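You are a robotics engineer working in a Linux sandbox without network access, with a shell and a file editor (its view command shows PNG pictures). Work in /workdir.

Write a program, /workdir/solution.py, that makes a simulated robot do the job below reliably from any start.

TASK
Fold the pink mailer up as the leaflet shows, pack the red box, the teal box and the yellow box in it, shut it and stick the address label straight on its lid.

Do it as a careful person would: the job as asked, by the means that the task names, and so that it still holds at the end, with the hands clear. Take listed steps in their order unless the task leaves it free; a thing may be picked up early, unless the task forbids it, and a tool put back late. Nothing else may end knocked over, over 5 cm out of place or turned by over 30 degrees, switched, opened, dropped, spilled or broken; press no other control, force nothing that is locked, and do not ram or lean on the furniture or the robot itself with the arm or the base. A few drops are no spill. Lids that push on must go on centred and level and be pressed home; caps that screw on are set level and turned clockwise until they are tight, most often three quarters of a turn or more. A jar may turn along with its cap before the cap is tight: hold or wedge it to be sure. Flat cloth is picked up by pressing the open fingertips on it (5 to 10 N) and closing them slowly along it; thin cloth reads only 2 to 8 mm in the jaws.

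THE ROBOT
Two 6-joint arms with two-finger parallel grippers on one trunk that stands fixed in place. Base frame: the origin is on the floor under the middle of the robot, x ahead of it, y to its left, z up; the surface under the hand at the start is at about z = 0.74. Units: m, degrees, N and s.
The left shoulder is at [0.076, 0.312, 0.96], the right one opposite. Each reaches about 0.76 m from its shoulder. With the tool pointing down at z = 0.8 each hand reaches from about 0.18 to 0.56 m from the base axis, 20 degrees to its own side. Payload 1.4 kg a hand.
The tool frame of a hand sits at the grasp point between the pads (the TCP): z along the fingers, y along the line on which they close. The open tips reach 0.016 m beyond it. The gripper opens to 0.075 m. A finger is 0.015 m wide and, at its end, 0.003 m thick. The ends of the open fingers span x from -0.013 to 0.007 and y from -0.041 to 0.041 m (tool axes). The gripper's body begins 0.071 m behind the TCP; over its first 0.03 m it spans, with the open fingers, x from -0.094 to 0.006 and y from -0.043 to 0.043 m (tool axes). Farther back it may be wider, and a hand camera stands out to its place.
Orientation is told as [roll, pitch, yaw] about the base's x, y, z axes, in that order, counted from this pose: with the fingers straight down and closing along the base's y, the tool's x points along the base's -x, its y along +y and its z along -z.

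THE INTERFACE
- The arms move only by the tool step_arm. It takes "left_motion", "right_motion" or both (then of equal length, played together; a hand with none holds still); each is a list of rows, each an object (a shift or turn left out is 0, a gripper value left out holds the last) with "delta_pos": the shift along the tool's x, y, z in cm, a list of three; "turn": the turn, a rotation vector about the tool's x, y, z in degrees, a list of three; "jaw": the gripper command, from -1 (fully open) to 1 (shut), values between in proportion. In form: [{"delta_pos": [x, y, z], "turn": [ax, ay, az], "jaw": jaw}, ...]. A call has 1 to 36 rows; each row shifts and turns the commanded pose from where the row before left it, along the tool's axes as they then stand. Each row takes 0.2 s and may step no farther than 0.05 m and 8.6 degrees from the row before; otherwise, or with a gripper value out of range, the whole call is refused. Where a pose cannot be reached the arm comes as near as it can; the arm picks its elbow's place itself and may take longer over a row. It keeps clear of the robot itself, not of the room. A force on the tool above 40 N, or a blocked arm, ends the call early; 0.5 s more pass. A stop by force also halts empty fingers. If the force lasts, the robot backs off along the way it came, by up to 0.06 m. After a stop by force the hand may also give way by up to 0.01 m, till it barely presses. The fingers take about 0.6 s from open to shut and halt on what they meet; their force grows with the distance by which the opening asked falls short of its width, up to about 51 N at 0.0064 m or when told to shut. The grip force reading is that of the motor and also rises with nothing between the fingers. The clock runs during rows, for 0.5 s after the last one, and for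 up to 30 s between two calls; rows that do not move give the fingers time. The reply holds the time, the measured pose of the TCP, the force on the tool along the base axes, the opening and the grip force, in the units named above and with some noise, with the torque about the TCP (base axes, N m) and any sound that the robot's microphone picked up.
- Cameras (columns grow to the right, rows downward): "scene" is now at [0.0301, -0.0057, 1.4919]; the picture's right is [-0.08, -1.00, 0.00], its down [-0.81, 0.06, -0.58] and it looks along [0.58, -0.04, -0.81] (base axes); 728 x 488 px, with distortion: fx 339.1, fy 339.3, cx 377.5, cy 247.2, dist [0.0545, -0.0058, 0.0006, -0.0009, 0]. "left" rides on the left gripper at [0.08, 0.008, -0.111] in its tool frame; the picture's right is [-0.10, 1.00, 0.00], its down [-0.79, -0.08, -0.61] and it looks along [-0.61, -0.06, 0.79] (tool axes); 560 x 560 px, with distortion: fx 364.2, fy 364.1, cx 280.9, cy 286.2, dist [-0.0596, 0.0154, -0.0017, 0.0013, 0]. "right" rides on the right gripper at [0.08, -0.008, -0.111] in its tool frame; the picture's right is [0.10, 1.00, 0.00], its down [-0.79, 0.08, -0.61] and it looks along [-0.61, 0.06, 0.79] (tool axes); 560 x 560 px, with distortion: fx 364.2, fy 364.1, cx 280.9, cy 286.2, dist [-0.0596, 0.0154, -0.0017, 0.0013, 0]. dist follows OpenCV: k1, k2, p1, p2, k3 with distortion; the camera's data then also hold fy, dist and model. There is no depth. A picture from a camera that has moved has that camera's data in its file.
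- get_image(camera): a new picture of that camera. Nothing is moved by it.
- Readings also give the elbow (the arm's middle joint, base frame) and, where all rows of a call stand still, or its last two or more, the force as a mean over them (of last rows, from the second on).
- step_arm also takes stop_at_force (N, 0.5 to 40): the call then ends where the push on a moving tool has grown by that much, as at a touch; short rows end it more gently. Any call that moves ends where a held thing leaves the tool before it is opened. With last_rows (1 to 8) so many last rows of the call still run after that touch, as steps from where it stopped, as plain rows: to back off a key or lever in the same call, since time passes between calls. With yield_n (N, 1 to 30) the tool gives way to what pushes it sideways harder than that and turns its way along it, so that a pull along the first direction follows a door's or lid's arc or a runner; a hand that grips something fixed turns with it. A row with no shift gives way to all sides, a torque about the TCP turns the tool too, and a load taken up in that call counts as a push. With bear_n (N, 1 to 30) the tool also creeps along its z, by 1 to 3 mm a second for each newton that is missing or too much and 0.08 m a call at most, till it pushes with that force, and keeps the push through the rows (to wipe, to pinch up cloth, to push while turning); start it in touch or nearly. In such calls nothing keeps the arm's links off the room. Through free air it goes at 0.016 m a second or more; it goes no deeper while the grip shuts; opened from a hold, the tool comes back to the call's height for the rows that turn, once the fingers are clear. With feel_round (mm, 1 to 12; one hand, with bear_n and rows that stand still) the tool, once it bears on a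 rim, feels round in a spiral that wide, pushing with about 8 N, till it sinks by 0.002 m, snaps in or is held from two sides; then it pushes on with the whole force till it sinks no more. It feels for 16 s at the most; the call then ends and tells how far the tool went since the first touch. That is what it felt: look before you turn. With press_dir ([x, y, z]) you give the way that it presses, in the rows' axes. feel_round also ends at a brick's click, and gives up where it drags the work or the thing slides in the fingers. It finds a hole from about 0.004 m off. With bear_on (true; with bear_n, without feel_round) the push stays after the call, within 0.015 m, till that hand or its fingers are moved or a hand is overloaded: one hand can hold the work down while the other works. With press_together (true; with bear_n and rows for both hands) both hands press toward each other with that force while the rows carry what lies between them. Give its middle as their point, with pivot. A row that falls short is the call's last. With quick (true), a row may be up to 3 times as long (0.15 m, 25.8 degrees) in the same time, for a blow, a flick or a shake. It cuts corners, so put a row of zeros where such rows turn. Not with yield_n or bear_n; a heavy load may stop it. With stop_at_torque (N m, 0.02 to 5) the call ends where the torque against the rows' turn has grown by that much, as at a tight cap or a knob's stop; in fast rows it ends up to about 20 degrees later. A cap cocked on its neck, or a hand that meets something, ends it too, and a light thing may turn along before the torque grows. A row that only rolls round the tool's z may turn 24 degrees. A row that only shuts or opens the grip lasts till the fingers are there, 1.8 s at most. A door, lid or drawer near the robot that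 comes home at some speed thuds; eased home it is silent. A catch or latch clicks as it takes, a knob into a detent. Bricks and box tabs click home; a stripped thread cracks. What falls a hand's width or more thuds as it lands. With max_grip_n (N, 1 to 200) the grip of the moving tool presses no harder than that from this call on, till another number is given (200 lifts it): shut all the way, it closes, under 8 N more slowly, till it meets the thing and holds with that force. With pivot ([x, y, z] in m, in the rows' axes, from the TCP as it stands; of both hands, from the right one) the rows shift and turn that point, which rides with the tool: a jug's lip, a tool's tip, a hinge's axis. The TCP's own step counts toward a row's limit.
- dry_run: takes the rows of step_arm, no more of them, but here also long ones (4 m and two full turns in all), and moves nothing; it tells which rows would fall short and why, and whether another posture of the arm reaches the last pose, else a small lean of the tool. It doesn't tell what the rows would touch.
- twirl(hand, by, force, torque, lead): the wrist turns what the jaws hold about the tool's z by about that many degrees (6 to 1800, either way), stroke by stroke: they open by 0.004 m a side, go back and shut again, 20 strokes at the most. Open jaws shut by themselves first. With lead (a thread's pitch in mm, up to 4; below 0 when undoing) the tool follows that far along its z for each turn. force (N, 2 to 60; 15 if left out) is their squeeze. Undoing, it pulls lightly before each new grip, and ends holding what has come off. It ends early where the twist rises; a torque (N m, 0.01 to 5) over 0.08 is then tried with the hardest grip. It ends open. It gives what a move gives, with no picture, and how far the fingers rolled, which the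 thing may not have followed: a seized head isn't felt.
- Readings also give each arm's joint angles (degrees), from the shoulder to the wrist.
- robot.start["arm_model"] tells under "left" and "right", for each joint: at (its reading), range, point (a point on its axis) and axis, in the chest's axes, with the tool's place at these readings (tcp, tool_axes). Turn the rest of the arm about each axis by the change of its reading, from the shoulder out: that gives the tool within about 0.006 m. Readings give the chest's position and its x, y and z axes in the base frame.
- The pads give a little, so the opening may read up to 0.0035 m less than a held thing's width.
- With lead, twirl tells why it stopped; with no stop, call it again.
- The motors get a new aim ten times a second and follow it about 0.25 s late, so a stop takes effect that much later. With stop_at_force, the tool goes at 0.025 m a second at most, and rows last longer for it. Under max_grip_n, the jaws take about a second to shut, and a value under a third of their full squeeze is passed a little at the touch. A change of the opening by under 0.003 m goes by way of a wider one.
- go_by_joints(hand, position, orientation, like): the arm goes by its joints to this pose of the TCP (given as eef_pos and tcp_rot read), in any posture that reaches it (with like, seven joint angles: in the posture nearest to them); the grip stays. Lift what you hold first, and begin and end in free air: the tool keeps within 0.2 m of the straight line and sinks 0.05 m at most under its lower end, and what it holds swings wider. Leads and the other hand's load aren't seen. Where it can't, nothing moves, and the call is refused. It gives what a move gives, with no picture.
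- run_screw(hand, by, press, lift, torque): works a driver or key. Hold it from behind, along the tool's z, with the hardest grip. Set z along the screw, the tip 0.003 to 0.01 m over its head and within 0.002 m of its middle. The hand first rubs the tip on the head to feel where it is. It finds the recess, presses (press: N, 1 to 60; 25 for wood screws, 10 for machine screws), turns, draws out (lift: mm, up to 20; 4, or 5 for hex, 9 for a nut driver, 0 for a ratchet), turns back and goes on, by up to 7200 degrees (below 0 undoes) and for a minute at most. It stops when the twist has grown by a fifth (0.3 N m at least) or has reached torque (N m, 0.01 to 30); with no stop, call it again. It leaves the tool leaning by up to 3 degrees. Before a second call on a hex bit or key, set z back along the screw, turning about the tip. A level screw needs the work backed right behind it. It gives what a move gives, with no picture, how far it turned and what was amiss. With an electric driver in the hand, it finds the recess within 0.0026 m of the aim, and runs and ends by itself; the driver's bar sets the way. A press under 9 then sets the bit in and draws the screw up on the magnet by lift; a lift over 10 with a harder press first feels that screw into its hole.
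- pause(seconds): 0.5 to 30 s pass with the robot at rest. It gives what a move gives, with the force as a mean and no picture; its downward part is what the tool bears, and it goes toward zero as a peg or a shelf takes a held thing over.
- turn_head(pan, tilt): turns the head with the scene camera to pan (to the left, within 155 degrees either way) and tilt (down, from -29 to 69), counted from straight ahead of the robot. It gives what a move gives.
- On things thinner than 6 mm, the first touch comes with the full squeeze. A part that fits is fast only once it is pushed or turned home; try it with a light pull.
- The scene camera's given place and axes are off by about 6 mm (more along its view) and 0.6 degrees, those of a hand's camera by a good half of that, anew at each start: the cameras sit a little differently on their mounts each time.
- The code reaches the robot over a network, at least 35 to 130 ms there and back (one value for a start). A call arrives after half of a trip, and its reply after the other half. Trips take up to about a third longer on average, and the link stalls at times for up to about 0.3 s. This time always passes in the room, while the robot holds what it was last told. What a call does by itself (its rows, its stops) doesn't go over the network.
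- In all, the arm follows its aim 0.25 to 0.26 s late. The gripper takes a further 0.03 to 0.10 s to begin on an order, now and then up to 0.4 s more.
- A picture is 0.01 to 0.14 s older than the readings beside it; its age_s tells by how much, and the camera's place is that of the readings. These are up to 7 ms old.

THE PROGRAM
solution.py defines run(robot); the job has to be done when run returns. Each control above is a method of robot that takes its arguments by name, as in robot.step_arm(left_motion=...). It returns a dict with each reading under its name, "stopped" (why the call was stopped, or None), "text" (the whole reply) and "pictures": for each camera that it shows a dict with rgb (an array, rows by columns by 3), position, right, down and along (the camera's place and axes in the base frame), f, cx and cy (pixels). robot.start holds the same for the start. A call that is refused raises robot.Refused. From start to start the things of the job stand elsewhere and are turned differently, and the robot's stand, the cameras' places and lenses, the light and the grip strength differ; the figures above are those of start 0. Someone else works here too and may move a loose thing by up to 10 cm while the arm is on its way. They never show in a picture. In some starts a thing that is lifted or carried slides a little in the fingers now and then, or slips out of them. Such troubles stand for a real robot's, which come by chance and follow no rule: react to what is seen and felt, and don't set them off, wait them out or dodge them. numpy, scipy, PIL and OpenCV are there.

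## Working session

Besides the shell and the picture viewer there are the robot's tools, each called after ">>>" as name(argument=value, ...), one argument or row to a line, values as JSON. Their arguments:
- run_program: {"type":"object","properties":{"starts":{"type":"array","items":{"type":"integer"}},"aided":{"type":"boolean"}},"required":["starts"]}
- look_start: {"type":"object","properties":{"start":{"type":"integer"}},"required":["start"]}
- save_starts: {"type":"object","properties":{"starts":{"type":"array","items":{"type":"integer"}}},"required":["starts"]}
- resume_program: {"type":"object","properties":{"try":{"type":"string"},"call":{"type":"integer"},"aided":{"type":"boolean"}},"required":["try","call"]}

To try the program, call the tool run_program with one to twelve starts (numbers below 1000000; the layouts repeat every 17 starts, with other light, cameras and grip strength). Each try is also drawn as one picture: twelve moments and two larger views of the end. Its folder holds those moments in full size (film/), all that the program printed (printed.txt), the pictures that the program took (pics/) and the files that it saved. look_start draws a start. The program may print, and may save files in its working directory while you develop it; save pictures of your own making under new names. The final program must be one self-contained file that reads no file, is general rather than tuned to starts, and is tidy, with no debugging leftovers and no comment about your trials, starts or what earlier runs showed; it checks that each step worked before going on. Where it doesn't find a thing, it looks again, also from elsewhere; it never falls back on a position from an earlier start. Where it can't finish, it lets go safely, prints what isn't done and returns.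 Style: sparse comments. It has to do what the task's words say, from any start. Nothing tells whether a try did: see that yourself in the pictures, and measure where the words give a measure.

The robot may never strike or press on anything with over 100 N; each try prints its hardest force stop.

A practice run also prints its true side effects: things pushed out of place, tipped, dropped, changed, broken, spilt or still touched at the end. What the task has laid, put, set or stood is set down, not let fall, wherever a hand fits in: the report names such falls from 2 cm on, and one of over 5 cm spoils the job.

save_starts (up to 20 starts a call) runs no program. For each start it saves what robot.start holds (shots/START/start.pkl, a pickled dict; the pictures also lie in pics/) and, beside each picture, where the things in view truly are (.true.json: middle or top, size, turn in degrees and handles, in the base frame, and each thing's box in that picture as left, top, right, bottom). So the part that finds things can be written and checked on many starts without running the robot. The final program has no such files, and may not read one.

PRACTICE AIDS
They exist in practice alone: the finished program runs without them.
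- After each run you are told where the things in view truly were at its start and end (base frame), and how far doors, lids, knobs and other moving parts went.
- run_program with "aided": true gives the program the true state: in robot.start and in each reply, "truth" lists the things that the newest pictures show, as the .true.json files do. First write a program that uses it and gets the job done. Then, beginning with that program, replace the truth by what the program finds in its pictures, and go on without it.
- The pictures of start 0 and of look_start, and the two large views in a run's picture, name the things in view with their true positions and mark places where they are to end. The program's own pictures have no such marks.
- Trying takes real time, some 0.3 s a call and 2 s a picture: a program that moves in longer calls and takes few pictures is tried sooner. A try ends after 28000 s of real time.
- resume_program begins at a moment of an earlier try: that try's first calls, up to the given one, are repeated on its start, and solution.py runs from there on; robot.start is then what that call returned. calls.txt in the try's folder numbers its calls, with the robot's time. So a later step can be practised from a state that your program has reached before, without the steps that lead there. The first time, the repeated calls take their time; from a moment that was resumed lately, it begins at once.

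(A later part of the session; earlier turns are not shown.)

```bash
cd /workdir; cat src/f_plan.py
```

```text
class Table:
    """What stands round the mailer: the table's near edge, and the distance to low, middling and tall things."""

    def __init__(self, near, things):
        self.near = near
        things = [*things, (0.125, GRID[..., 0] < 0.17)]
        self.maps = [(height, cv2.distanceTransform((~mask).astype(np.uint8), cv2.DIST_L2, 5) * CELL) for height, mask in things]

    def clearance(self, P, skip=0):
        i, j = (np.clip((P[..., k] - GRID[0, 0, k]) / CELL + 0.5, 0, GRID.shape[k] - 1).astype(int) for k in (0, 1))
        z = P[..., 2] - TABLE
        return np.min([np.maximum(away[i, j], z - height) for height, away in self.maps[skip:]], 0)


def morph(mask, how, size):
    return cv2.morphologyEx(mask.astype(np.uint8), how, np.ones((size, size), np.uint8)) > 0


def survey(view, state):
    """Coloured things are low, dark ones middling (the label juts out from one), and printed ones at the back tall."""
    uv = view.project(GRID)
    mailer = morph(view.fill(outlines(state)), cv2.MORPH_DILATE, 13).astype(np.uint8)
    seen = view.open_at(uv) & (view.sample(mailer, uv) == 0)
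    colour = cv2.GaussianBlur(view.sample(view.log, uv), (0, 0), 0.7) - table_colour(view)
    r, g, b = np.moveaxis(colour, -1, 0)
    x = GRID[..., 0]
    strip = (x[:, 0] > 0.15) & (x[:, 0] < 0.33), abs(GRID[0, :, 1] + 0.1) < 0.3
    step = np.where(seen[2:] & seen[:-2], g[2:] - g[:-2], 0)[strip[0][1:-1]][:, strip[1]]
    edges = np.flatnonzero((step > 0.15).mean(1) > 0.2)
    near = x[strip[0], 0][edges.max()] if len(edges) else 0.19
    seen &= x > near + 0.012
    low = morph(seen & ((np.ptp(colour, axis=-1) > 0.24) | (r + b - 2 * g > 0.13) & (g < -0.5)), cv2.MORPH_OPEN, 3)
    low = morph(low, cv2.MORPH_CLOSE, 7)
    dark = morph(seen & (g < -0.62) & ~low, cv2.MORPH_OPEN, 5)
    lines = view.sample(cv2.morphologyEx(view.log[..., 1], cv2.MORPH_BLACKHAT, np.ones((5, 5), np.uint8)), uv) > 0.07
    lines = morph(lines & seen & (x > 0.6) & ~morph(low | dark, cv2.MORPH_DILATE, 9), cv2.MORPH_CLOSE, 15)
    return Table(near, [(0.04, low), (0.08, dark | np.roll(dark, -6, 0)), (0.3, morph(morph(lines, cv2.MORPH_OPEN, 3), cv2.MORPH_DILATE, 7))])


PLACES = corners(np.arange(0.29, 0.48, 0.015), np.arange(-0.32, 0.13, 0.02), np.arange(-120, 121, 10))


def place_of(state):
    return np.array([state['x'], state['y'], state['a']])


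def spread(P, places):
    """Points of the mailer's frame at each of the places (x, y, a)."""
    Q = Rot.from_euler('z', places[:, 2:], degrees=True).as_matrix()
    return P @ Q.transpose(0, 2, 1) + (places * [1, 1, 0])[:, None], Q


def standing(rig, places):
    """The mm to spare round the mailer at these places."""
    P = spread(rim({**rig.mailer, **HOME})[0][::3], places)[0]
    base = spread(corners((-0.056, 0.056), (-0.09, 0.09), (0,)), places)[0]
    return np.minimum(rig.table.clearance(P).min(1), base[..., 0].min(1) - rig.table.near + 0.01) * 1000


def leeway(rig, arm, tips, axes, skip=0):
    """The margin of poses of a hand to the arm's limits, the robot's trunk and the things on the table; 10 is ample."""
    margin = arm.room(tips, axes)
    ok = margin > 0
    C, tips = balls(arm.side, tips[ok], axes[ok]), tips[ok]
    ledge = np.where(tips[:, 2] < TABLE + 0.003, tips[:, 0] - rig.table.near - 0.02, 1)
    free = np.min([(rig.table.clearance(C, skip) - RADII).min(-1), off_trunk(C) - 0.012, ledge], 0)
    margin[ok] = np.minimum(margin[ok], 700 * free)
    return margin


class Way:
    """A path for one hand. Along its first `alone` points the other hand is not near."""

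    def __init__(self, frame, points, alone=0):
        self.frame, self.points, self.arm, self.alone = frame, points, frame.arm, alone
        self.tips, self.axes = [], []
        for p, R, *_ in frame.path(points, HOME):
            self.tips.append(p)
            self.axes.append(self.axes[-1] if R is None else R)
        self.tips, self.axes = np.array(self.tips), np.array(self.axes)
        self.wrists = (self.tips - self.axes @ (WRIST + TIP))[alone:]

    def poses(self, places, which=slice(None)):
        tips, Q = spread(self.tips[which], places)
        return tips, Q[:, None] @ self.axes[which]

    def margin(self, places, skip=0):
        margin = self.arm.room(*self.poses(places)).min(1)
        ok = margin > 0
        if ok.any():
            margin[ok] = leeway(self.frame.rig, self.arm, *self.poses(places[ok]), skip).min(1)
        return margin


FACES = [ConvexHull(P).equations for P in hand_parts(0)]


def spares(way):
    """Whether a hand that grips the front wall at the way's second point keeps off the rest of the mailer."""
    state = {**way.frame.rig.mailer, **HOME, 'front': 90}
    names = [name for name in NAMES[2:] if 'front' not in name or state[name] > 20]
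    P = (surface(state, names) - way.tips[1]) @ way.axes[1] + TIP
    return min((P @ faces[:, :3].T + faces[:, 3]).max(1).min() for faces in FACES) > 0.005


def grasps(m, hands, places, after=lambda point: []):
    """For each hand, the way to the first of the places (v, z) on the front wall where it fits."""
    top = -58 - 30 * np.cos(np.radians(m.rig.mailer['front']))
    options = [[Way(m, [(top, v, 100, hand, 0.05), (-58, v, z, hand), *after((-58, v, z, hand))]) for v, z in places] for hand in hands]
    return [way for ways in options for way in islice(filter(spares, ways), 1)]


def margins(job, places):
    """job: ways for the working hand, then (if any) for the holding hand. Gives the margin of each pair at each place."""
    work = np.array([way.margin(places) for way in job[0]]).T[:, :, None]
    if len(job) == 1:
        return work
    score = np.minimum(work, np.array([way.margin(places) for way in job[1]]).T[:, None])
    left = unit(90 - places[:, 2])
    for (i, a), (j, b) in product(enumerate(job[0]), enumerate(job[1])):
        apart = a.wrists[:, None] - b.wrists
        crossed = (left @ apart.reshape(-1, 3).T * a.arm.side).min(1) + 0.05
        score[:, i, j] = np.minimum(score[:, i, j], crossed * 500) if a.arm is not b.arm else -99
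        ok = score[:, i, j] > 0
        if ok.any():
            nearest = np.unravel_index(np.argsort(norm(apart), None)[:8:2], apart.shape[:2])
            A, B = (balls(way.arm.side, *way.poses(places[ok], k + way.alone)) for way, k in zip((a, b), nearest))
            score[ok, i, j] = np.minimum(score[ok, i, j], (between(A, B, -3).min(1) - 0.015) * 800)
    return score


def slide(rig, goal, count=24):
    """Places from here to the goal, the middle of the mailer's bounds moving along the clearest of some arcs."""
    start, t = place_of(rig.mailer), np.linspace(0, 1, count + 1)[:, None]
    a = start[2] + wrap(goal[2] - start[2]) * t
    turned = spread(rim({**rig.mailer, **HOME})[0], np.c_[0 * t, 0 * t, a])[0]
    middle = (turned.max(1) + turned.min(1))[:, :2] / 2
    line = (start[:2] + middle[0]) * (1 - t) + (goal[:2] + middle[-1]) * t - middle
    arcs = [np.c_[line + 4 * t * (1 - t) * bow, a] for bow in sorted(product((-0.03, 0, 0.03), repeat=2), key=norm)]
    spare = [np.minimum(standing(rig, path)[2:], 12).min() for path in arcs]
    return arcs[np.argmax(spare)], max(spare)


def best_place(rig, jobs):
    """A place that suits the first job and, as far as may be, those after it, and that is easy to get to."""
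    places = PLACES[standing(rig, PLACES) > 8]
    if not len(places):
        raise Trouble('there is no room to work on the mailer')
    margin = margins(jobs[0], places).max((1, 2))
    ok = margin >= min(margin.max() - 2, 4)
    places, score = places[ok], np.interp(margin[ok], [0, 7, 14], [0, 16, 22])
    for job in jobs[1:]:
        score = score + 0.5 * np.clip(margins(job, places).max((1, 2)), 0, 10)
    off = places - place_of(rig.mailer)
    score = score + 0.1 * np.minimum(standing(rig, places), 25) - 20 * norm(off[:, :2]) - abs(wrap(off[:, 2])) / 15 + rig.whim(len(score))
    ranked = np.argsort(-score)
    ranked = np.union1d(ranked[:6], ranked[np.unique(places[ranked, 2], return_index=True)[1]])
    return places[max(ranked, key=lambda k: score[k] + 1.5 * min(slide(rig, places[k])[1], 7))]


def route(rig, arm, goal, R, width):
    """The shortest of some paths for the tip that keeps the hand clear of the mailer, the things and the other hand."""
    other = rig.other(arm)
    arm.point = other.point = TIP
    start, R0 = arm.aim()
    card, by = cKDTree(surface(rig.mailer)), turn_of(R0.T @ R)
    rolls = solve(arm.side, np.array([start, goal]), np.array([R0, R]))[0][:, 5]
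    if abs(by[2] + arm.side * (rolls[1] - rolls[0])) > 180:
        by = by * (1 - 360 / norm(by))
    radii = RADII + np.r_[np.zeros(len(RADII) - 3), width / 2, width / 2, max(width / 2, arm.load + 0.005)]
    others = balls(other.side, *other.aim())
    middle = np.array([rig.mailer['x'], rig.mailer['y'], TABLE])
    up = lambda p, z: np.array([*p[:2], max(p[2], TABLE + z)])
    vias = [[]] + [[up(start, z), up(goal, z)] for z in (0.09, 0.15, 0.2, 0.27)]
    for via in (middle + r * unit(a) + z * Z for a in range(0, 360, 30) for r, z in ((0.14, 0.12), (0.23, 0.15))):
        vias += [[via], [up(start, 0.11), via, up(goal, 0.11)]]
    best = (np.inf,)
    for via in vias:
        points = np.array([start, *via, goal])
        s = np.r_[0, np.cumsum(norm(np.diff(points, axis=0)) + 1e-4)]
        if s[-1] > best[0]:
            continue
        t = np.linspace(0, s[-1], 30)
        tips = np.array([np.interp(t, s, p) for p in points.T]).T
        axes = R0 @ Rot.from_rotvec(t[:, None] / s[-1] * by, degrees=True).as_matrix()
        C = balls(arm.side, tips, axes)
        free = (np.min([card.query(C)[0], rig.table.clearance(C), C[..., 2] - TABLE], 0) - radii).min(1)
        free = np.min([free, between(C, others) - 0.015, off_trunk(C)], 0)
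        need = np.minimum(0.025, np.minimum(free[0] + 0.25 * t, free[-1] + 0.25 * t[::-1]))
        cost = s[-1] + 40 * (need - free).max() + 0.05 * max(0, 3 - arm.room(tips, axes)[1:-1].min())
        if cost < best[0]:
            best = (cost, points, s, (need - free).max())
    _, points, s, lack = best
    if lack > 0.01: note('!! route', arm.name, lack * 1000)
    stops = np.union1d(s[1:], [s[-1] / 2] if norm(by) > 150 else [])
    return [(np.array([np.interp(k, s, p) for p in points.T]), R0 @ turn(by, k / s[-1])) for k in stops]


def travel(rig, goals):
    """goals: arm -> (place of the tip, axes, opening), the last two None if they stay."""
    paths = {}
    for arm, (p, R, opening, *_) in goals.items():
        opening = arm.opening if opening is None else opening
        first, *rest = route(rig, arm, p, arm.aim()[1] if R is None else R, max(opening, arm.width))
        paths[arm] = [(*first, opening, 0 * Z), *rest]
    rig.move(paths, speed=0.2, spin=38, free=True)


def park(rig, *arms):
    homes = {rig.left: (np.array([0.23, 0.33, 0.96]), tool(0), None), rig.right: (np.array([0.2, -0.47, 0.96]), tool(-25), None)}
    goals = {arm: homes[arm] for arm in arms if norm(arm.aim()[0] - homes[arm][0]) > 0.02}
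    if goals:
        travel(rig, goals)


def withdraw(rig):
    """Lets go of the card and draws both hands back from where they are."""
    for arm in rig.arms:
        p, R = arm.pose()
        loose = (p, R, None if arm.load else min(arm.width + 0.012, OPEN), 0 * Z)
        if p[2] < TABLE + 0.2:
            with suppress(Stop):
                rig.move({arm: [loose, loose, loose, (p - 0.04 * R @ Z + 0.04 * Z,)]}, speed=0.06, free=True, max_grip_n=200)
    for arm in rig.arms * 2:
        with suppress(Stop):
            park(rig, arm)
```

```bash
cd /workdir; cat src/g_move.py src/h_fold.py
```

```text
FREE = (0, 0, 0)


def estimate(view, state, loose, shapes):
    """The best fit to a scene picture of any of the shapes, near the mailer's last place or else farther off."""
    votes, fits = pinkness(view), []
    for wide in (False, True):
        for k, shape in enumerate(shapes or [{}]):
            free = {**dict.fromkeys(loose, 3), **dict.fromkeys(shape, 7)}
            guess = {**state, **shape}
            if wide:
                guess = locate(view, guess, guess['a'] + np.arange(-60, 61, 5), 0.2)
            for _ in range(2):
                fit = Fit(view, unfold(view, guess, free), {**FLAT, **free}, (0.0005, 0.05), (10, 6, 4, 4))
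                guess = {**guess, **{k: fit.state[k] for k in FLAT}}
                fits.append((votes[view.fill(outlines(fit.state)) > 0].sum() * fit.share ** 0.25 * (0.99 if k else 1), fit))
        best = max(fits, key=lambda f: f[0])[1]
        if best.share > 0.88:
            break
    return best


def look(rig, arm=None, shapes=()):
    """Updates the mailer's place and its loose creases; tells whether the picture agreed."""
    view = rig.view(arm)
    if arm:
        fits = [Fit(view, {**rig.mailer, **shape}, {**FLAT, **dict.fromkeys(rig.loose, 3), **dict.fromkeys(shape, 7)}, (0.001, 0.2)) for shape in shapes or [{}]]
        fit = max(fits, key=lambda fit: fit.share * fit.count ** 0.5)
    else:
        fit = estimate(view, rig.mailer, rig.loose, shapes)
    note('   look', rig.nview, arm.name[0] if arm else 's', np.array([(fit.state[k] - rig.mailer[k]) * (1000 if k in 'xy' else 1) for k in 'xya']), *[f'{short(k)}{fit.state.get(k, 0):.0f}' for k in sorted(fit.keys[3:])], fit.count, fit.share, '|', mtruth(), angles() if shapes else '')
    if fit.share < 0.7 or fit.count < (25 if arm else 80):
        return False
    rig.mailer = fit.state
    return view


def check(rig, arm=None):
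    """A last look, with the hand's camera or else the head's: is the mailer still where the hands are heading?"""
    before = rig.mailer
    for camera in (arm, None) if arm else (None,):
        rig.mailer = before
        seen = look(rig, camera)
        off = place_of(rig.mailer) - place_of(before)
        near = norm(off[:2]) < 0.015 and abs(wrap(off[2])) < 8
        if seen and near:
            return
    if not near:
        raise Trouble('the mailer has moved')


def overlook(rig):
    park(rig, *rig.arms)
    view = look(rig, None, rig.shapes) or look(rig, None, rig.shapes)
    if not view:
        raise Trouble('the mailer is out of sight or out of shape')
    rig.table, rig.shapes = survey(view, rig.mailer), ()


def reaching(arm, tip):
    """A hand that leans towards its shoulder as far as it must to get there."""
    out = tip - shoulder(arm.side)
    lean = -unit(bearing(out)) * np.interp(norm(out[:2]), [0.3, 0.42, 0.5, 0.58, 0.65], [0, 8, 18, 33, 48])
    return tool(np.clip(bearing(out), -25, 25), *lean[:2])


LID = 62.5
ON_BLANK = np.vstack([corners((-25, 25), (-175, -122, -60, 0, 60, 122, 175), (0,)), corners((87, 145, 195), (-50, 0, 50), (0,))]) / 1000
ON_LID = corners((-36, 0, 38), (-69, 69), (LID,)) / 1000


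def drag(rig, path, spots):
    """Slides the mailer under two fingertips, as far along the path as one hold reaches."""
    if any(arm.load for arm in rig.arms):
        raise Trouble('no hand is free to slide the mailer')
    P = spread(spots + TABLE * Z, path)[0]
    R = [np.array([[reaching(arm, p) for p in row] for row in P]) for arm in rig.arms]
    far = [norm((P - shoulder(arm.side))[..., :2]) for arm in rig.arms]
    ok = [(leeway(rig, arm, P, axes) > 6) & (r < 0.56) for arm, axes, r in zip(rig.arms, R, far)]
    A, B = (balls(arm.side, P, axes) for arm, axes in zip(rig.arms, R))
    span = norm(spots[:, None] - spots)
    clear = (between(A[:, :, None], B[:, None]) > 0.04) & (A[:, :, None, 4, 1] - B[:, None, :, 4, 1] > 0.1)
    good = np.cumprod(ok[0][:, :, None] & ok[1][:, None] & clear & (span > 0.135), axis=0)
    strain = (good * (np.maximum(far[0] - 0.44, 0)[:, :, None] + np.maximum(far[1] - 0.44, 0)[:, None])).max(0)
    pair = np.unravel_index(np.argmax(good.sum(0) * span - 5 * strain), span.shape)
    n = good[:, pair[0], pair[1]].sum()
    note('drag', spots[pair[0]] * 1000, spots[pair[1]] * 1000, n)
    if n < 2:
        raise Trouble('the hands cannot slide the mailer')
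    tracks = {arm: (P[:n, i], axes[:n, i]) for arm, axes, i in zip(rig.arms, R, pair)}
    travel(rig, {arm: (p[0] + 0.08 * Z, axes[0], SHUT) for arm, (p, axes) in tracks.items()})
    rig.move({arm: [(p[0] + 0.012 * Z,)] for arm, (p, axes) in tracks.items()}, free=True)
    rig.move({arm: [(p[0],), (None, None, None, -6 * Z)] for arm, (p, axes) in tracks.items()}, speed=0.05)
    every = int(np.clip(0.015 / max(norm(np.diff(p, axis=0)).max() for p, axes in tracks.values()), 1, n - 1))
    paths = {}
    for arm, (p, axes) in tracks.items():
        way = np.gradient(p, axis=0)
        push = 3 * way / (norm(way)[:, None] + 1e-6) - 6 * Z
        paths[arm] = [(None, None, None, push[0])] + [(p[k], axes[k], None, push[k]) for k in (*range(every, n - 1, every), n - 1)]
    rig.move(paths, speed=0.2, tag='dragged')
    rig.move({arm: [(None, None, None, -2 * Z), (arm.pose()[0] + 0.07 * Z, None, None, 0 * Z)] for arm in rig.arms})
    rig.mailer.update(zip('xya', path[n * 2 // 3]))


def clamp(m, point):
    """Shuts the fingers on card."""
    m.go((*point[:3], None, SHUT), wait=3, tag='clamp')
    if not 0.0006 < m.arm.width < 0.006:
        raise Trouble('the fingers missed the card')


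def take(hold):
    m, (above, low) = hold.frame, hold.points[:2]
    m.reach(above)
    check(m.rig, m.arm)
    m.go((*above[:2], 60), (*above[:2], low[2]), speed=0.08, free=True)
    clamp(m, low)


def let_go(hold):
    above, low = hold.points[:2]
    hold.frame.go((*low, 0.04, FREE), low, low, above)


PLACES_ON_FRONT = [(-55, 32), (-45, 32), (-45, 40), (-35, 32), (-35, 40), (-22, 32), (-22, 41)]


def carry(rig, path):
    """Grips the standing front wall and leads the mailer along the path, as far as one grip reaches."""
    hands = [(heading, 0, lean) for heading in (90, -90) for lean in (-25, -10, 0, 15, 30)]
    ways = [way for arm in rig.arms if not arm.load for flip in (1, -1) for way in grasps(Frame(rig, arm, flip=flip), hands, PLACES_ON_FRONT[1:])]
    spare = np.minimum.accumulate(np.array([way.margin(path) for way in ways]), axis=1)
    counts = (spare > 4).sum(1)
    k = np.argmax([n + min(row[n - 1], 15) / 20 - abs(way.points[0][3][2]) / 200 for n, row, way in zip(counts, spare, ways)] + rig.whim(len(ways)) / 10)
    hold, n = ways[k], counts[k]
    note('carry', hold.arm.name, hold.frame.flip, hold.points[1], n)
    if n < 3:
        raise Trouble('no hand can take the mailer by its front wall')
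    take(hold)
    x, y, z, hand = hold.points[1]
    path = (path + np.linspace(place_of(rig.mailer) - path[0], 0, len(path)))[:n]
    poses = [hold.frame.path([(x, y, z + 2, hand)], dict(zip('xya', place)))[0] for place in path]
    every = max(1, int(1 / max(norm(poses[1][0] - poses[0][0]) / 0.025, abs(path[1, 2] - path[0, 2]) / 6, 0.1)))
    rig.move({hold.arm: poses[every:-1:every] + poses[-1:]}, tag='led')
    rig.mailer.update(zip('xya', path[-1]), front=max(rig.mailer['front'], 76))
    let_go(hold)


def covered(rig):
    return rig.mailer['back'] + rig.mailer['lid'] > 118


def arrange(rig, *jobs, least=7):
    """Brings the mailer to where the first job can be done, and gives the best ways of doing it."""
    goal = None
    for attempt in range(7):
        here = place_of(rig.mailer)
        score = margins(jobs[0], here[None])[0]
        there = goal is not None and norm(goal[:2] - here[:2]) < 0.012 and abs(wrap(goal[2] - here[2])) < 4
        if score.max() > max(least + min(rig.tries, 2) - attempt, 0) or there and score.max() > 0:
            best = np.unravel_index(np.argmax(np.minimum(score, 15) + score / 100 + rig.whim(*score.shape)), score.shape)
            note('   ways', *best, score[best])
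            return [ways[k] for ways, k in zip(jobs[0], best)]
        goal = best_place(rig, jobs)
        note('goal', goal * [1000, 1000, 1], score.max(), margins(jobs[0], goal[None]).max(), slide(rig, goal)[1])
        if rig.mailer['front'] > 42 and not covered(rig):
            carry(rig, slide(rig, goal)[0])
        else:
            drag(rig, slide(rig, goal)[0], ON_LID if covered(rig) else ON_BLANK)
        overlook(rig)
    raise Trouble('the mailer could not be brought within reach')


def arc(radius, deg):
    return np.array([radius * np.cos(np.radians(deg)), 0, radius * np.sin(np.radians(deg))])


def ways(rig, creases, points, arms=None, alone=0):
    return [Way(Frame(rig, arm, *crease, flip), points, alone) for crease in creases for arm in arms or rig.arms for flip in (1, -1)]


def holds(rig, spots, hands):
    return [Way(Frame(rig, arm), [(*spot, 0, hand)]) for arm in rig.arms for spot in spots for hand in hands]


def bearing_on(x, y, z, force):
    """Points that let a fingertip land before it begins to press."""
    return [(x, y, z, None, None, (0, 0, -f)) for f in (0, 1.5, 3, force)]


def press(hold, force, watcher):
    x, y, _, hand = hold.points[0]
    hold.frame.reach((x, y, 90, hand, SHUT))
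    check(hold.frame.rig, watcher)
    hold.frame.go((x, y, 12), free=True)
    hold.frame.go(*bearing_on(x, y, 0, force), speed=0.05, tag='press')


def swing(m, hand, until, most):
    """Turns a panel about its crease with a fingertip that keeps to its arc and pushes as hard as it must. Gives the angle reached."""
    extra, deg = 0.7, bearing(m.tip()[::2])
    while deg < until and extra + deg / 35 < most:
        goal = min(deg + 24, until + 6)
        push = arc(extra + goal / 35, goal + 90) - arc(goal < 60, goal)
        m.go((*arc(np.interp(goal, [5, 30, 60], [57, 52, 49]), goal), hand, None, tuple(push)), speed=0.08, tag='swing')
        deg = bearing(m.tip()[::2])
        extra += np.clip((goal - deg) / 8, 0.2, 2)
    return deg


EDGES = {'front': (61.5, [(-56, v, 180) for v in (-45, 45)]), 'flap': (56.2, [(227.3, v, 0) for v in (-35, 35)])}


def pinch_job(rig, name):
    length, creases = EDGES[name]
    return [ways(rig, creases, [(length - 35, 0, 0, (90, 0, 0)), (length + 3, 0, 0), (length - 42, 0, 20, (90, -40, 0))])]


def raise_edge(rig, name):
    """One fingertip bears on the card by the crease, the other grips the free edge and is rolled up with it."""
    later = (front_job if name == 'front' else back_job)(rig)
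    arrange(rig, later, pinch_job(rig, name))
    m, length = arrange(rig, pinch_job(rig, name), later)[0].frame, EDGES[name][0]
    arm, x = m.arm, length - 34.5
    m.reach((x, 0, 40, (90, 1.5, 0), OPEN))
    check(rig, arm)
    m.go((x, 0, 20), (x, 0, 9), speed=0.05, free=True)
    rig.expect({name: 16}, {name: 0}, {name: 40})
    m.go(*bearing_on(x, 0, -1, 21), speed=0.04)
    for force in (20, 24):
        m.go((x, 0, -1, None, length / 1000 - 0.01), wait=3, max_grip_n=force, tag='squeeze')
        if arm.width < length / 1000 + 0.006:
            break
    inner = TIP + Y * m.flip * arm.width / 2
    x = m.tip()[0] - arm.width * 500
    for deg in (12, 26, 40):
        m.go((x, 0, 0, (90, -deg, 0), None, (0, 0, -18)), spin=24, max_grip_n=13, point=inner, tag='rolled')
    x, _, z = m.local(arm.aim()[0] + arm.aim()[1] @ (TIP - arm.point))
    m.go((x, 0, z, None, arm.width, FREE), (x + 10, 0, z + 12, None, OPEN))
    m.go((x + 15, 0, 60, (90, -10, 0), OPEN), max_grip_n=200, free=True)


def front_job(rig):
    sweeps = [[(76, 0, 5, (90, lean, 0)), (56, 0, 5), *[arc(49, a) for a in (45, 80, 115, 150)]] for lean in (28, 18)]
    return [[way for sweep in sweeps for way in ways(rig, [(-56, v, 180) for v in (-55, 55)], sweep)],
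            holds(rig, [(32, v) for v in (-55, 55)], [(h, x, y) for h in (90, -90) for x, y in ((25, 0), (15, 20), (15, -20), (0, 30), (0, -30))])]


def front_wall(rig):
    work, hold = arrange(rig, front_job(rig))
    m, start = work.frame, work.points[0]
    m.reach((76, 0, 60, start[3], SHUT))
    press(hold, 13, m.arm)
    m.go(start, speed=0.08, free=True)
    rig.expect({'front': 80, 'Lfront ear': -5, 'Rfront ear': -5}, {'front': 50}, {'front': 20})
    m.go(work.points[1], speed=0.08)
    deg = swing(m, None, 146, 10)
    m.go((*arc(49, deg - 15), None, None, FREE), *[arc(52, a) for a in range(int(deg) - 40, 60, -30)], (50, 0, 90), tag='back')
    x, y = hold.points[0][:2]
    hold.frame.go((x, y, 0, None, None, FREE), (x, y, 100), free=True)


SCOOP = [(224, 0, 10, (90, 25, 0), 0.036), (193, 0, 11), (185, 0, 50), (166, 0, 97, (90, 25, 0, 22))]
LIFT = [(deg, (90, lean, 0, 22)) for deg, lean in ((30, 25), (48, 22), (66, 15), (85, 5), (104, -4))]
BEHIND = [(190, 0, 175, (90, 25, 0, 22), SHUT), (212, 0, 125), (205, 0, 60, (90, 30, 0)), (180, 0, 14, (90, 33, 0)), (135, 0, 12), (60, 0, 32), arc(48, 68)]
OVER = [(*arc(48, 85), (90, 30, 0)), (*arc(48, 118), (90, 22, 0)), arc(48, 135)]


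def back_job(rig):
    return [ways(rig, [(56, v, 0) for v in (-40, 0, 40)], [arc(48, 166).tolist() + [OVER[1][3]], *SCOOP, *[(*arc(208, deg), hand) for deg, hand in LIFT], *BEHIND, *OVER], alone=1),
            holds(rig, [(-12, v) for v in (-55, 55)], [(h, x, y) for h in (90, -90) for x, y in ((-26, 0), (-24, 20), (-24, -20))])]


def pull_up(m):
    """Scoops up the flap, and pulls the lid and the back wall upright by it."""
    m.go(SCOOP[0], speed=0.08, free=True)
    m.go(*SCOOP[1:], speed=0.08, tag='scoop')
    clamp(m, (176, 0, 91))
    for deg, hand in LIFT:
        m.go((*arc(norm(m.tip()[::2]), deg), hand, None, tuple(arc(2, deg))), speed=0.1)
    radius = norm(m.tip()[::2])
    m.go((*arc(radius, 85), (90, 8, 0, 22), None, FREE), (*arc(radius, 68), (90, 20, 0, 22)))
    m.go((*arc(radius, 68), None, 0.03), arc(radius + 50, 62), tag='off')
    if not look(m.rig, None, [{'back': 38, 'lid': 2, 'flap': 4}, {'back': 2, 'lid': 0, 'flap': 15}]) or m.rig.mailer['back'] < 20:
        raise Trouble('the back wall did not stay up')


def back_wall(rig):
    """Lifts the back wall, then pushes it over from behind."""
    work, hold = arrange(rig, back_job(rig))
    m, flat = work.frame, rig.mailer['back'] < 20
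    m.reach((SCOOP[0][0], 0, 60, *SCOOP[0][3:]) if flat else (240, 0, 170, *BEHIND[0][3:]))
    press(hold, 13, m.arm)
    ears = {side + 'back ear': -5 for side in 'LR'}
    rig.expect({'back': 80, 'lid': -5, 'flap': 2, **ears}, {'back': 45, 'lid': 0, 'flap': 3}, {'back': 0, 'lid': 0, 'flap': 15})
    if flat:
        pull_up(m)
    wider = max(0, arc(227, rig.mailer['back'])[0] - 174)
    m.go(*[(x + wider, *rest) for x, *rest in BEHIND[:4]], free=True, tag='behind')
    m.go(*BEHIND[4:], speed=0.08, tag='up')
    swing(m, OVER[0][3], 95, 9)
    deg = swing(m, OVER[1][3], 130, 14)
    x, y = hold.points[0][:2]
    if deg > 122:
        m.go((*arc(48, deg + 5), None, None, (-4, 0, -6)), tag='bear')
        hold.frame.go((x, y, 3, None, None, FREE), (x - 36, y, 75), (x - 140, y, 110), tag='gone')
        for force in range(8, 21, 2):
            m.go((*arc(48, 160 if force == 8 else 166), None, None, (-1, 0, -force)), speed=0.08, tag='over')
            if m.tip()[2] < 14:
                break
        m.go((*arc(48, 160), None, None, (0, 0, -2)), (*arc(48, 140), None, None, FREE))
    m.go((*arc(50, 115), None, None, FREE), (*arc(52, 85), (90, 30, 0)), arc(60, 50), (90, 0, 50), (120, 0, 140), tag='back')
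    if deg <= 122:
        raise Trouble('the back wall could not be pushed over')
```

```bash
cd /workdir; cat src/i_side.py src/j_pack.py
```

```text
def pushing(points, force):
    """Adds a push along the way to each of the points."""
    way = np.gradient([p[:3] for p in points], axis=0)
    return [(*p, None, None)[:5] + (tuple(force * d / norm(d)),) for p, d in zip(points, way)]


def rolled(point, deg):
    """A point of the mailer when that is rolled onto the far edge of its base."""
    x, y, z, hand, *rest = point
    return (*(turn(X, deg) @ [x, y + 91, z] - 91 * Y), (hand[0], hand[1], hand[2] - deg), *rest)


def inner_finger(x, y, z, hand, opening):
    return (*([x, y, z] + tool(*hand) @ Y * opening * 500), hand, opening)


ROLL = 20
UPRIGHT = (27, 89, 32, (0, -40, 10))
BACK_EAR = [(108, 148, 70, (0, 0, 40)), (95, 126, 16), (67, 130, 22, (0, -15, 40)), (42, 127, 32, (0, -25, 40)), (25, 110, 30, (15, -30, 40)),
            (19, 86, 23, (30, -30, 40)), (24, 66, 15, (45, -30, 40)), (38, 54, 7, (60, -30, 30))]
FRONT_EAR = [(-116, 112, 85, (0, 0, 20)), (-114, 112, 36), (-78, 122, 36), (-52, 122, 36, (0, -10, 20)), (-29, 110, 34),
             (-20, 93, 34, (0, -15, 20)), (-21, 74, 34), (-35, 57, 34, (10, -10, 10))]
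SIDE = [(inner_finger(-16, y, z, (0, -18, lean), opening), roll) for y, z, lean, opening, roll in (
    (245, 20, 40, 0, ROLL), (240, -28, 40, 0, ROLL), (205, -28, 40, 0, ROLL), (202, 3, 40, 0, ROLL), (190, 32, 40, 0, ROLL), (157, 73, 40, 0, ROLL),
    (118, 94, 30, 0.02, ROLL / 2), (70, 92, 20, 0.07, 0), (52, 66, 18, 0.07, 0), (56, 47, 14, 0.055, 0), (63, 30, 6, 0.036, 0), (71, 8, 0, 0.026, 0))]


def side_job(rig, side, points, roll=0):
    frames = [Frame(rig, arm, flip=side) for arm in rig.arms]
    hands = [(heading, 0, lean) for heading in (90, -90) for lean in (-20, -5, 8)]
    return [[Way(m, points) for m in frames],
            [way for m in frames for way in grasps(m, hands, PLACES_ON_FRONT, lambda point: [rolled(point, roll)])]]


def ears_job(rig, side):
    return side_job(rig, side, BACK_EAR + FRONT_EAR)


def wall_job(rig, side):
    return side_job(rig, side, [rolled(*p) for p in SIDE] + [UPRIGHT], ROLL)


def straighten(m):
    """Pulls the back wall upright by its ear."""
    state = m.rig.mailer
    low = spot(state, SIDES[m.flip] + 'back ear', 88, 118 * m.flip) * [1, m.flip, 1]
    hand = (0, 50 - state['back'], 10)
    m.reach((*low - tool(*hand) @ Z * 65, hand, 0.04))
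    m.go(low, speed=0.08, free=True)
    clamp(m, low)
    m.go((*UPRIGHT, None, (0, 0, -1)), speed=0.04, spin=15, tag='upright')
    m.go((*UPRIGHT, 0.04, FREE), UPRIGHT, UPRIGHT, UPRIGHT[:3] - tool(*UPRIGHT[3]) @ Z * 70, tag='off')
    state['back'] = 88


def ears(rig, side):
    work, hold = arrange(rig, ears_job(rig, side), wall_job(rig, side))
    m, name = work.frame, SIDES[side]
    take(hold)
    m.reach((*BACK_EAR[0], SHUT))
    check(rig, m.arm)
    rig.expect(*[{name + 'back ear': back, name + 'front ear': front} for back, front in product((78, 0), repeat=2)])
    m.go(BACK_EAR[1], speed=0.08, free=True)
    m.go(*pushing(BACK_EAR[2:], 1), speed=0.08, tag='ear')
    m.go(*[(x, y, 9, hand, None, FREE) for x, y, _, hand in BACK_EAR[-2:3:-1]], (28, 122, 12), (15, 150, 85), speed=0.08, tag='back')
    m.go(FRONT_EAR[0], free=True)
    m.go(FRONT_EAR[1], speed=0.08, free=True)
    m.go(*pushing(FRONT_EAR[2:], 1), speed=0.08, tag='ear')
    m.go((*FRONT_EAR[-2], None, None, FREE), (*FRONT_EAR[-3], None), (-28, 118, 36), (-28, 125, 100), speed=0.08, tag='back')
    let_go(hold)


def squeeze(m):
    for opening in (0.013, 0.008, SHUT, 0.008):
        m.go((-16, 88, 9, None, opening, FREE), wait=2, tag='sq')
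    m.go((-16, 88, 9, None, 0.025), (-16, 88, 9), (-16, 88, 85), tag='off')


def seat(rig, side):
    """Presses on the top of a double wall till both its tabs have clicked."""
    rig.fix({SIDES[side] + part: 90 for part in ('outer', 'top', 'inner', 'back ear', 'front ear')} | {'front': 87})
    m = arrange(rig, [[Way(Frame(rig, arm, flip=side), [(0, 87, 85, (heading, -8, 0), SHUT), (0, 87, 63)]) for arm in rig.arms for heading in (-60, 0, 60)]])[0]
    m, above, before = m.frame, m.points[0], rig.clicks
    m.reach(above)
    check(rig, m.arm)
    m.go((0, 87, 68), speed=0.05, free=True)
    for force in (10, 16, 22):
        m.go((0, 87, 63, None, None, (0, 0, -force)), speed=0.04, wait=1, tag='top')
        if rig.clicks >= before + 2:
            break
    note('   clicks', rig.clicks - before)
    m.go((0, 87, 64, None, None, FREE), (-10, 87, 100))
    rig.done.add(('seated', side))


def side_wall(rig, side):
    work, hold = arrange(rig, wall_job(rig, side))
    m, name, held = work.frame, SIDES[side], hold.points[1]
    rig.done.discard(('seated', side))
    take(hold)
    if rig.mailer['back'] < 85:
        straighten(m)
    m.reach((*work.points[0][:2], 160, *work.points[0][3:]))
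    check(rig, m.arm)
    rig.expect(*[{name + part: deg for part, deg in zip(('outer', 'top', 'inner'), shape)} for shape in ((90, 90, 90), (55, 42, 42), (5, 0, 0))])
    hold.frame.go(rolled(held, ROLL), speed=0.05, spin=20, tag='rolled')
    m.go(*work.points[:2], free=True)
    for p, (_, roll) in zip(pushing(work.points[2:-1], 0.5), SIDE[2:]):
        rig.move({m.arm: m.path([p]), hold.arm: hold.frame.path([rolled(held, roll)])}, speed=0.08, tag='side' if p[2] < 50 else None)
    squeeze(m)
    let_go(hold)


GOODS = {'teal': np.array([0.05, 0.05, 0.02]), 'yellow': np.array([0.055, 0.045, 0.018]), 'red': np.array([0.1, 0.04, 0.018])}
BOARD, FLOOR = 0.01, 0.0016


def blobs(view, mask, least):
    """The outlines of a mask's larger parts: each filled, and as points where nothing hides it."""
    mask = morph(morph(mask & (view.hidden == 0), cv2.MORPH_OPEN, 3), cv2.MORPH_CLOSE, 5)
    near = cv2.dilate(cv2.copyMakeBorder(view.hidden[1:-1, 1:-1], 1, 1, 1, 1, cv2.BORDER_CONSTANT, value=255), np.ones((5, 5), np.uint8))
    found = cv2.findContours(mask.astype(np.uint8), cv2.RETR_EXTERNAL, cv2.CHAIN_APPROX_NONE)[0]
    for line in sorted(found, key=cv2.contourArea, reverse=True)[:6]:
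        edge = line[near[line[:, 0, 1], line[:, 0, 0]] == 0, 0]
        if cv2.contourArea(line) > least and len(edge) > 20:
            yield cv2.drawContours(np.zeros_like(near), [line], 0, 1, -1) > 0, edge[::1 + len(edge) // 120].astype(float)


def outside(points, P):
    n = (np.roll(P, -1, 0) - P)[:, ::-1] * [1, -1]
    return dot(points[:, None] - P, n / (norm(n)[:, None] + 1e-9)).max(1)


def fit_cuboid(view, blob, size, pose, start, firm=0.02):
    """Fits the values for pose(values) to a blob that holds a box's top and any part of its shaded sides.
    Gives how well they agree, how much of the top is in view, and the values."""
    region, edge = blob

    def hulls(x):
        centre, R = pose(x)
        uv = view.project(corners(*np.outer(size, [-0.5, 0.5])) @ R.T + centre)
        return [P[cv2.convexHull(P.astype(np.float32), returnPoints=False)[:, 0]] for P in (uv[1::2], uv)]

    def miss(x):
        top, whole = (outside(edge, P) + 0.7 for P in hulls(x))
        return np.r_[np.minimum(top, 0) + np.maximum(whole, 0) + 0.03 * whole, firm * (x - start)]
    x = least_squares(miss, start, loss='soft_l1', max_nfev=20).x
    top, whole = (cv2.fillConvexPoly(np.zeros_like(view.hidden), np.round(P * 8).astype(np.int32), 1, shift=3) > 0 for P in hulls(x))
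    seen = top & (view.hidden == 0)
    return (seen & region).sum() / (1 + (seen | region & ~whole).sum()), seen.sum() / (1 + cv2.contourArea(hulls(x)[0].astype(np.float32))), x


def tinted(view, name):
    r, g, b = np.moveaxis(view.log - view.white, -1, 0)
    return {'teal': (r - g < -0.1) & (b - g > -0.2), 'yellow': (b - g < -0.3) & (r - g < 0.38), 'red': (r - g > 0.45) & (abs(b - g) < 0.25),
            'board': (g < np.percentile(g, 90) - 0.5) & (r - g < 0.3) & (b - g > 0.3 * (r - g) - 0.01)}[name]


def see_box(view, name):
    """The place of a box that lies flat, or None. Cloths have the same colours, so off the board the fit must be better."""
    size, best, board = GOODS[name], (0.7, None), tinted(view, 'board')
    for blob in blobs(view, tinted(view, name), 120):
        ring = morph(blob[0], cv2.MORPH_DILATE, 13) & ~morph(blob[0], cv2.MORPH_DILATE, 5) & (view.hidden == 0)
        level = BOARD if board[ring].sum() > 0.3 * ring.sum() else 0
        z = TABLE + level + size[2] / 2
        centre = view.onto(np.argwhere(blob[0]).mean(0)[::-1], z)[0]
        area = blob[0].sum() * (norm(centre - view.p) / view.K[0, 0]) ** 2 / size[0] / size[1]
        if norm(centre - shoulder(1)) > 0.78 or not 0.2 < area < 2.5:
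            continue
        for a in range(0, 180, 30):
            share, seen, x = fit_cuboid(view, blob, size, lambda x: (centre + x * [0.001, 0.001, 0], turn(Z, x[2])), np.r_[0, 0, a])
            if seen > (0.5 if level else 0.9) and share + 5 * level > best[0]:
                best = (share + 5 * level, dict(zip('xya', (*centre[:2] + x[:2] / 1000, x[2])), level=level))
    return best[1]


def vantages(rig, arm):
    """Pictures of the table: from the head, with the head turned, then from above with a hand."""
    park(rig, *rig.arms)
    yield rig.view()
    rig.call('turn_head', pan=25 * arm.side, tilt=60)
    view = rig.view()
    rig.call('turn_head', pan=0, tilt=60)
    yield view
    for x, y in ((0.3, 0.36), (0.42, 0.36), (0.36, 0.14)):
        travel(rig, {arm: (np.array([x, y * arm.side - 0.09, 0.97]), tool(0, nod=15), OPEN)})
        yield rig.view(arm)


def find(rig, arm, see, what):
    for view in vantages(rig, arm):
        found = see(view)
        if found:
            return found
    raise Trouble(f'the {what} was not found')


# for each box: the place of the middle of its back face in the mailer, and the hands that may put it there
SLOTS = {'teal': ((57, -37), [(0, 0, 7, 40)]), 'yellow': ((57, 28), [(0, 0, 0, 40)]),
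         'red': ((-3, 0), [(heading, 10, 0, nod) for heading in (90, -90) for nod in (0, 15, 30)])}


def bite(hand, z=0):
    """From a box's foot to the fingertips."""
    return unit(hand[0]) * hand[3] / 8 + Z * (z + 9 - hand[3] / 20)


def slot_ways(rig, name):
    (u, v), hands = SLOTS[name]
    return [Way(Frame(rig, rig.left, u, v), [(*bite(hand, 85) - 24 * X, hand), tuple(bite(hand) - 24 * X)]) for hand in hands]


def pack_job(rig, name):
    return [slot_ways(rig, name)]


def grips(rig, name, box):
    """Margin, frame at the box, width and way into the mailer for each possible grip, the best first."""
    out, arm, here = [], rig.left, place_of(rig.mailer)[None]
    for way, turned in product(slot_ways(rig, name), (0, 90, 180, 270)):
        hand = way.points[0][3]
        width = GOODS[name][int((hand[0] + turned) % 180 == 0)]
        m = Frame(rig, arm, way=turned, thing=box)
        pick = Way(m, [(*bite(hand, box['level'] * 1000 + z), (hand[0], 0, 0, hand[3])) for z in (60, 0)])
        if width < 0.06:
            out.append((min(pick.margin(place_of(box)[None], 1)[0], way.margin(here)[0]), pick, width, way))
    return sorted(out, key=lambda g: -min(g[0], 10) - g[0] / 50 - g[2] * 200)


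def fetch(rig, name, box):
    """Hooks two fingertips behind a box that lies too far off, and draws it nearer."""
    arm, level = rig.left, box['level'] * 1000
    out = np.array([box['x'], box['y'], 0]) - shoulder(arm.side) * [1, 1, 0]
    quarter = round(wrap(bearing(out) - box['a']) / 90)
    m, x = Frame(rig, arm, way=90 * quarter, thing=box), GOODS[name][quarter % 2] * 500
    if norm(out) < 0.48:
        raise Trouble(f'the {name} box lies where it cannot be gripped')
    m.reach((x + 22, 0, level + 60, (0, 0, 0, 42), 0.035))
    m.go((x + 22, 0, level + 9), speed=0.06, free=True)
    m.go((x + 4 - min(130, (norm(out) - 0.46) * 1000), 0, level + 9), speed=0.06)
    m.go((*m.tip() + (15, 0, 0),), (*m.tip() + (15, 0, 70),))


def pick_up(rig, name):
    arm = rig.left
    box = find(rig, arm, lambda view: see_box(view, name), name + ' box')
    margin, pick, width, way = grips(rig, name, box)[0]
    note('box', name, place_of(box) * [1000, 1000, 1], box['level'] * 1000, margin, width * 1000, pick.points[0][3])
    if margin < 2:
        return fetch(rig, name, box)
    m, (above, low) = pick.frame, pick.points
    m.reach((*above, min(OPEN, width + 0.024)))
    m.go((*low[:2], low[2] + 30), speed=0.08, free=True)
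    seen = see_box(rig.view(arm), name) or see_box(rig.view(), name)
    if seen is None or norm(place_of(seen)[:2] - place_of(box)[:2]) > 0.015:
        return m.go(above)
    note('   seen', (place_of(seen) - place_of(box)) * [1000, 1000, 1], seen['level'])
    box.update({k: (box[k] + seen[k]) / 2 for k in 'xy'})
    m.go((*low[:2], low[2] + 20), low, speed=0.06, tag='down')
    m.go((*low, SHUT), wait=3, tag='grip')
    held = abs(arm.width + 0.001 - width) < 0.004
    m.go(*[(*low, OPEN)] * (3 - 3 * held), (*low[:2], 75), speed=0.1, free=True, tag='lifted')
    if held and arm.width > width - 0.005:
        size = min((GOODS[name], GOODS[name][[1, 0, 2]]), key=lambda size: abs(size[1] - width))
        arm.load, rig.carried = size[0] / 2, (size, way.points[0][3])


def lay_in(rig, name):
    """Sets the held box down in its place."""
    size, hand = rig.carried
    look(rig)
    way = arrange(rig, [[way for way in slot_ways(rig, name) if way.points[0][3] == hand]], least=1)[0]
    m, arm, above = way.frame, way.arm, way.points[0]
    width, depth = size[1], size[hand[0] // 90 % 2] * 1000
    m.reach(above)
    if arm.width < width - 0.005:
        arm.load = 0
        return
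    check(rig, arm)
    tilt = tool(*hand) @ tool(0, nod=hand[3]).T
    height = -(corners(*np.outer(size, [-500, 500])) @ tilt.T)[:, 2].min()
    x, y, z = [-depth / 2, 0, FLOOR * 1000 + height] + tilt @ (bite((0, 0, 0, hand[3])) - Z * size[2] * 500)
    clear = -18 if hand[0] == 0 else 0
    m.go((x + clear, y, z + 75, hand), (x + clear, y, z + 26), speed=0.06, tag='in')
    m.go((x + clear, y, z + 3), (x, y, z + 2), (x, y, z, None, None, (0, 0, -2)), speed=0.04, tag='laid')
    if m.tip()[2] > z + 5:
        m.go((x, y, z), wait=5, max_grip_n=3, tag='ease')
    m.go((x, y, z, None, width + 0.005, FREE), wait=3, max_grip_n=200, tag='open')
    m.go((x, y, 35), (x + clear, y, 100), speed=0.08, free=True, tag='out')
    arm.load = 0


def packed(rig, name):
    """Whether a scene picture shows the box's colour within the mailer's rim."""
    overlook(rig)
    view = rig.view()
    Q = turn(Z, rig.mailer['a'])
    inside = view.fill([np.array([[-54, -84, 62], [58, -84, 62], [58, 84, 62], [-54, 84, 62]]) / 1000 @ Q.T + place_of(rig.mailer) * [1, 1, 0] + TABLE * Z]) > 0
    note('   packed', (morph(tinted(view, name), cv2.MORPH_OPEN, 3) & inside).sum())
    return (morph(tinted(view, name), cv2.MORPH_OPEN, 3) & inside).sum() > 150


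def pack(rig, name):
    if not rig.left.load:
        arrange(rig, pack_job(rig, name), *[pack_job(rig, other) for other in GOODS])
        pick_up(rig, name)
    if rig.left.load:
        lay_in(rig, name)
        if packed(rig, name):
            rig.done.add(name)
```

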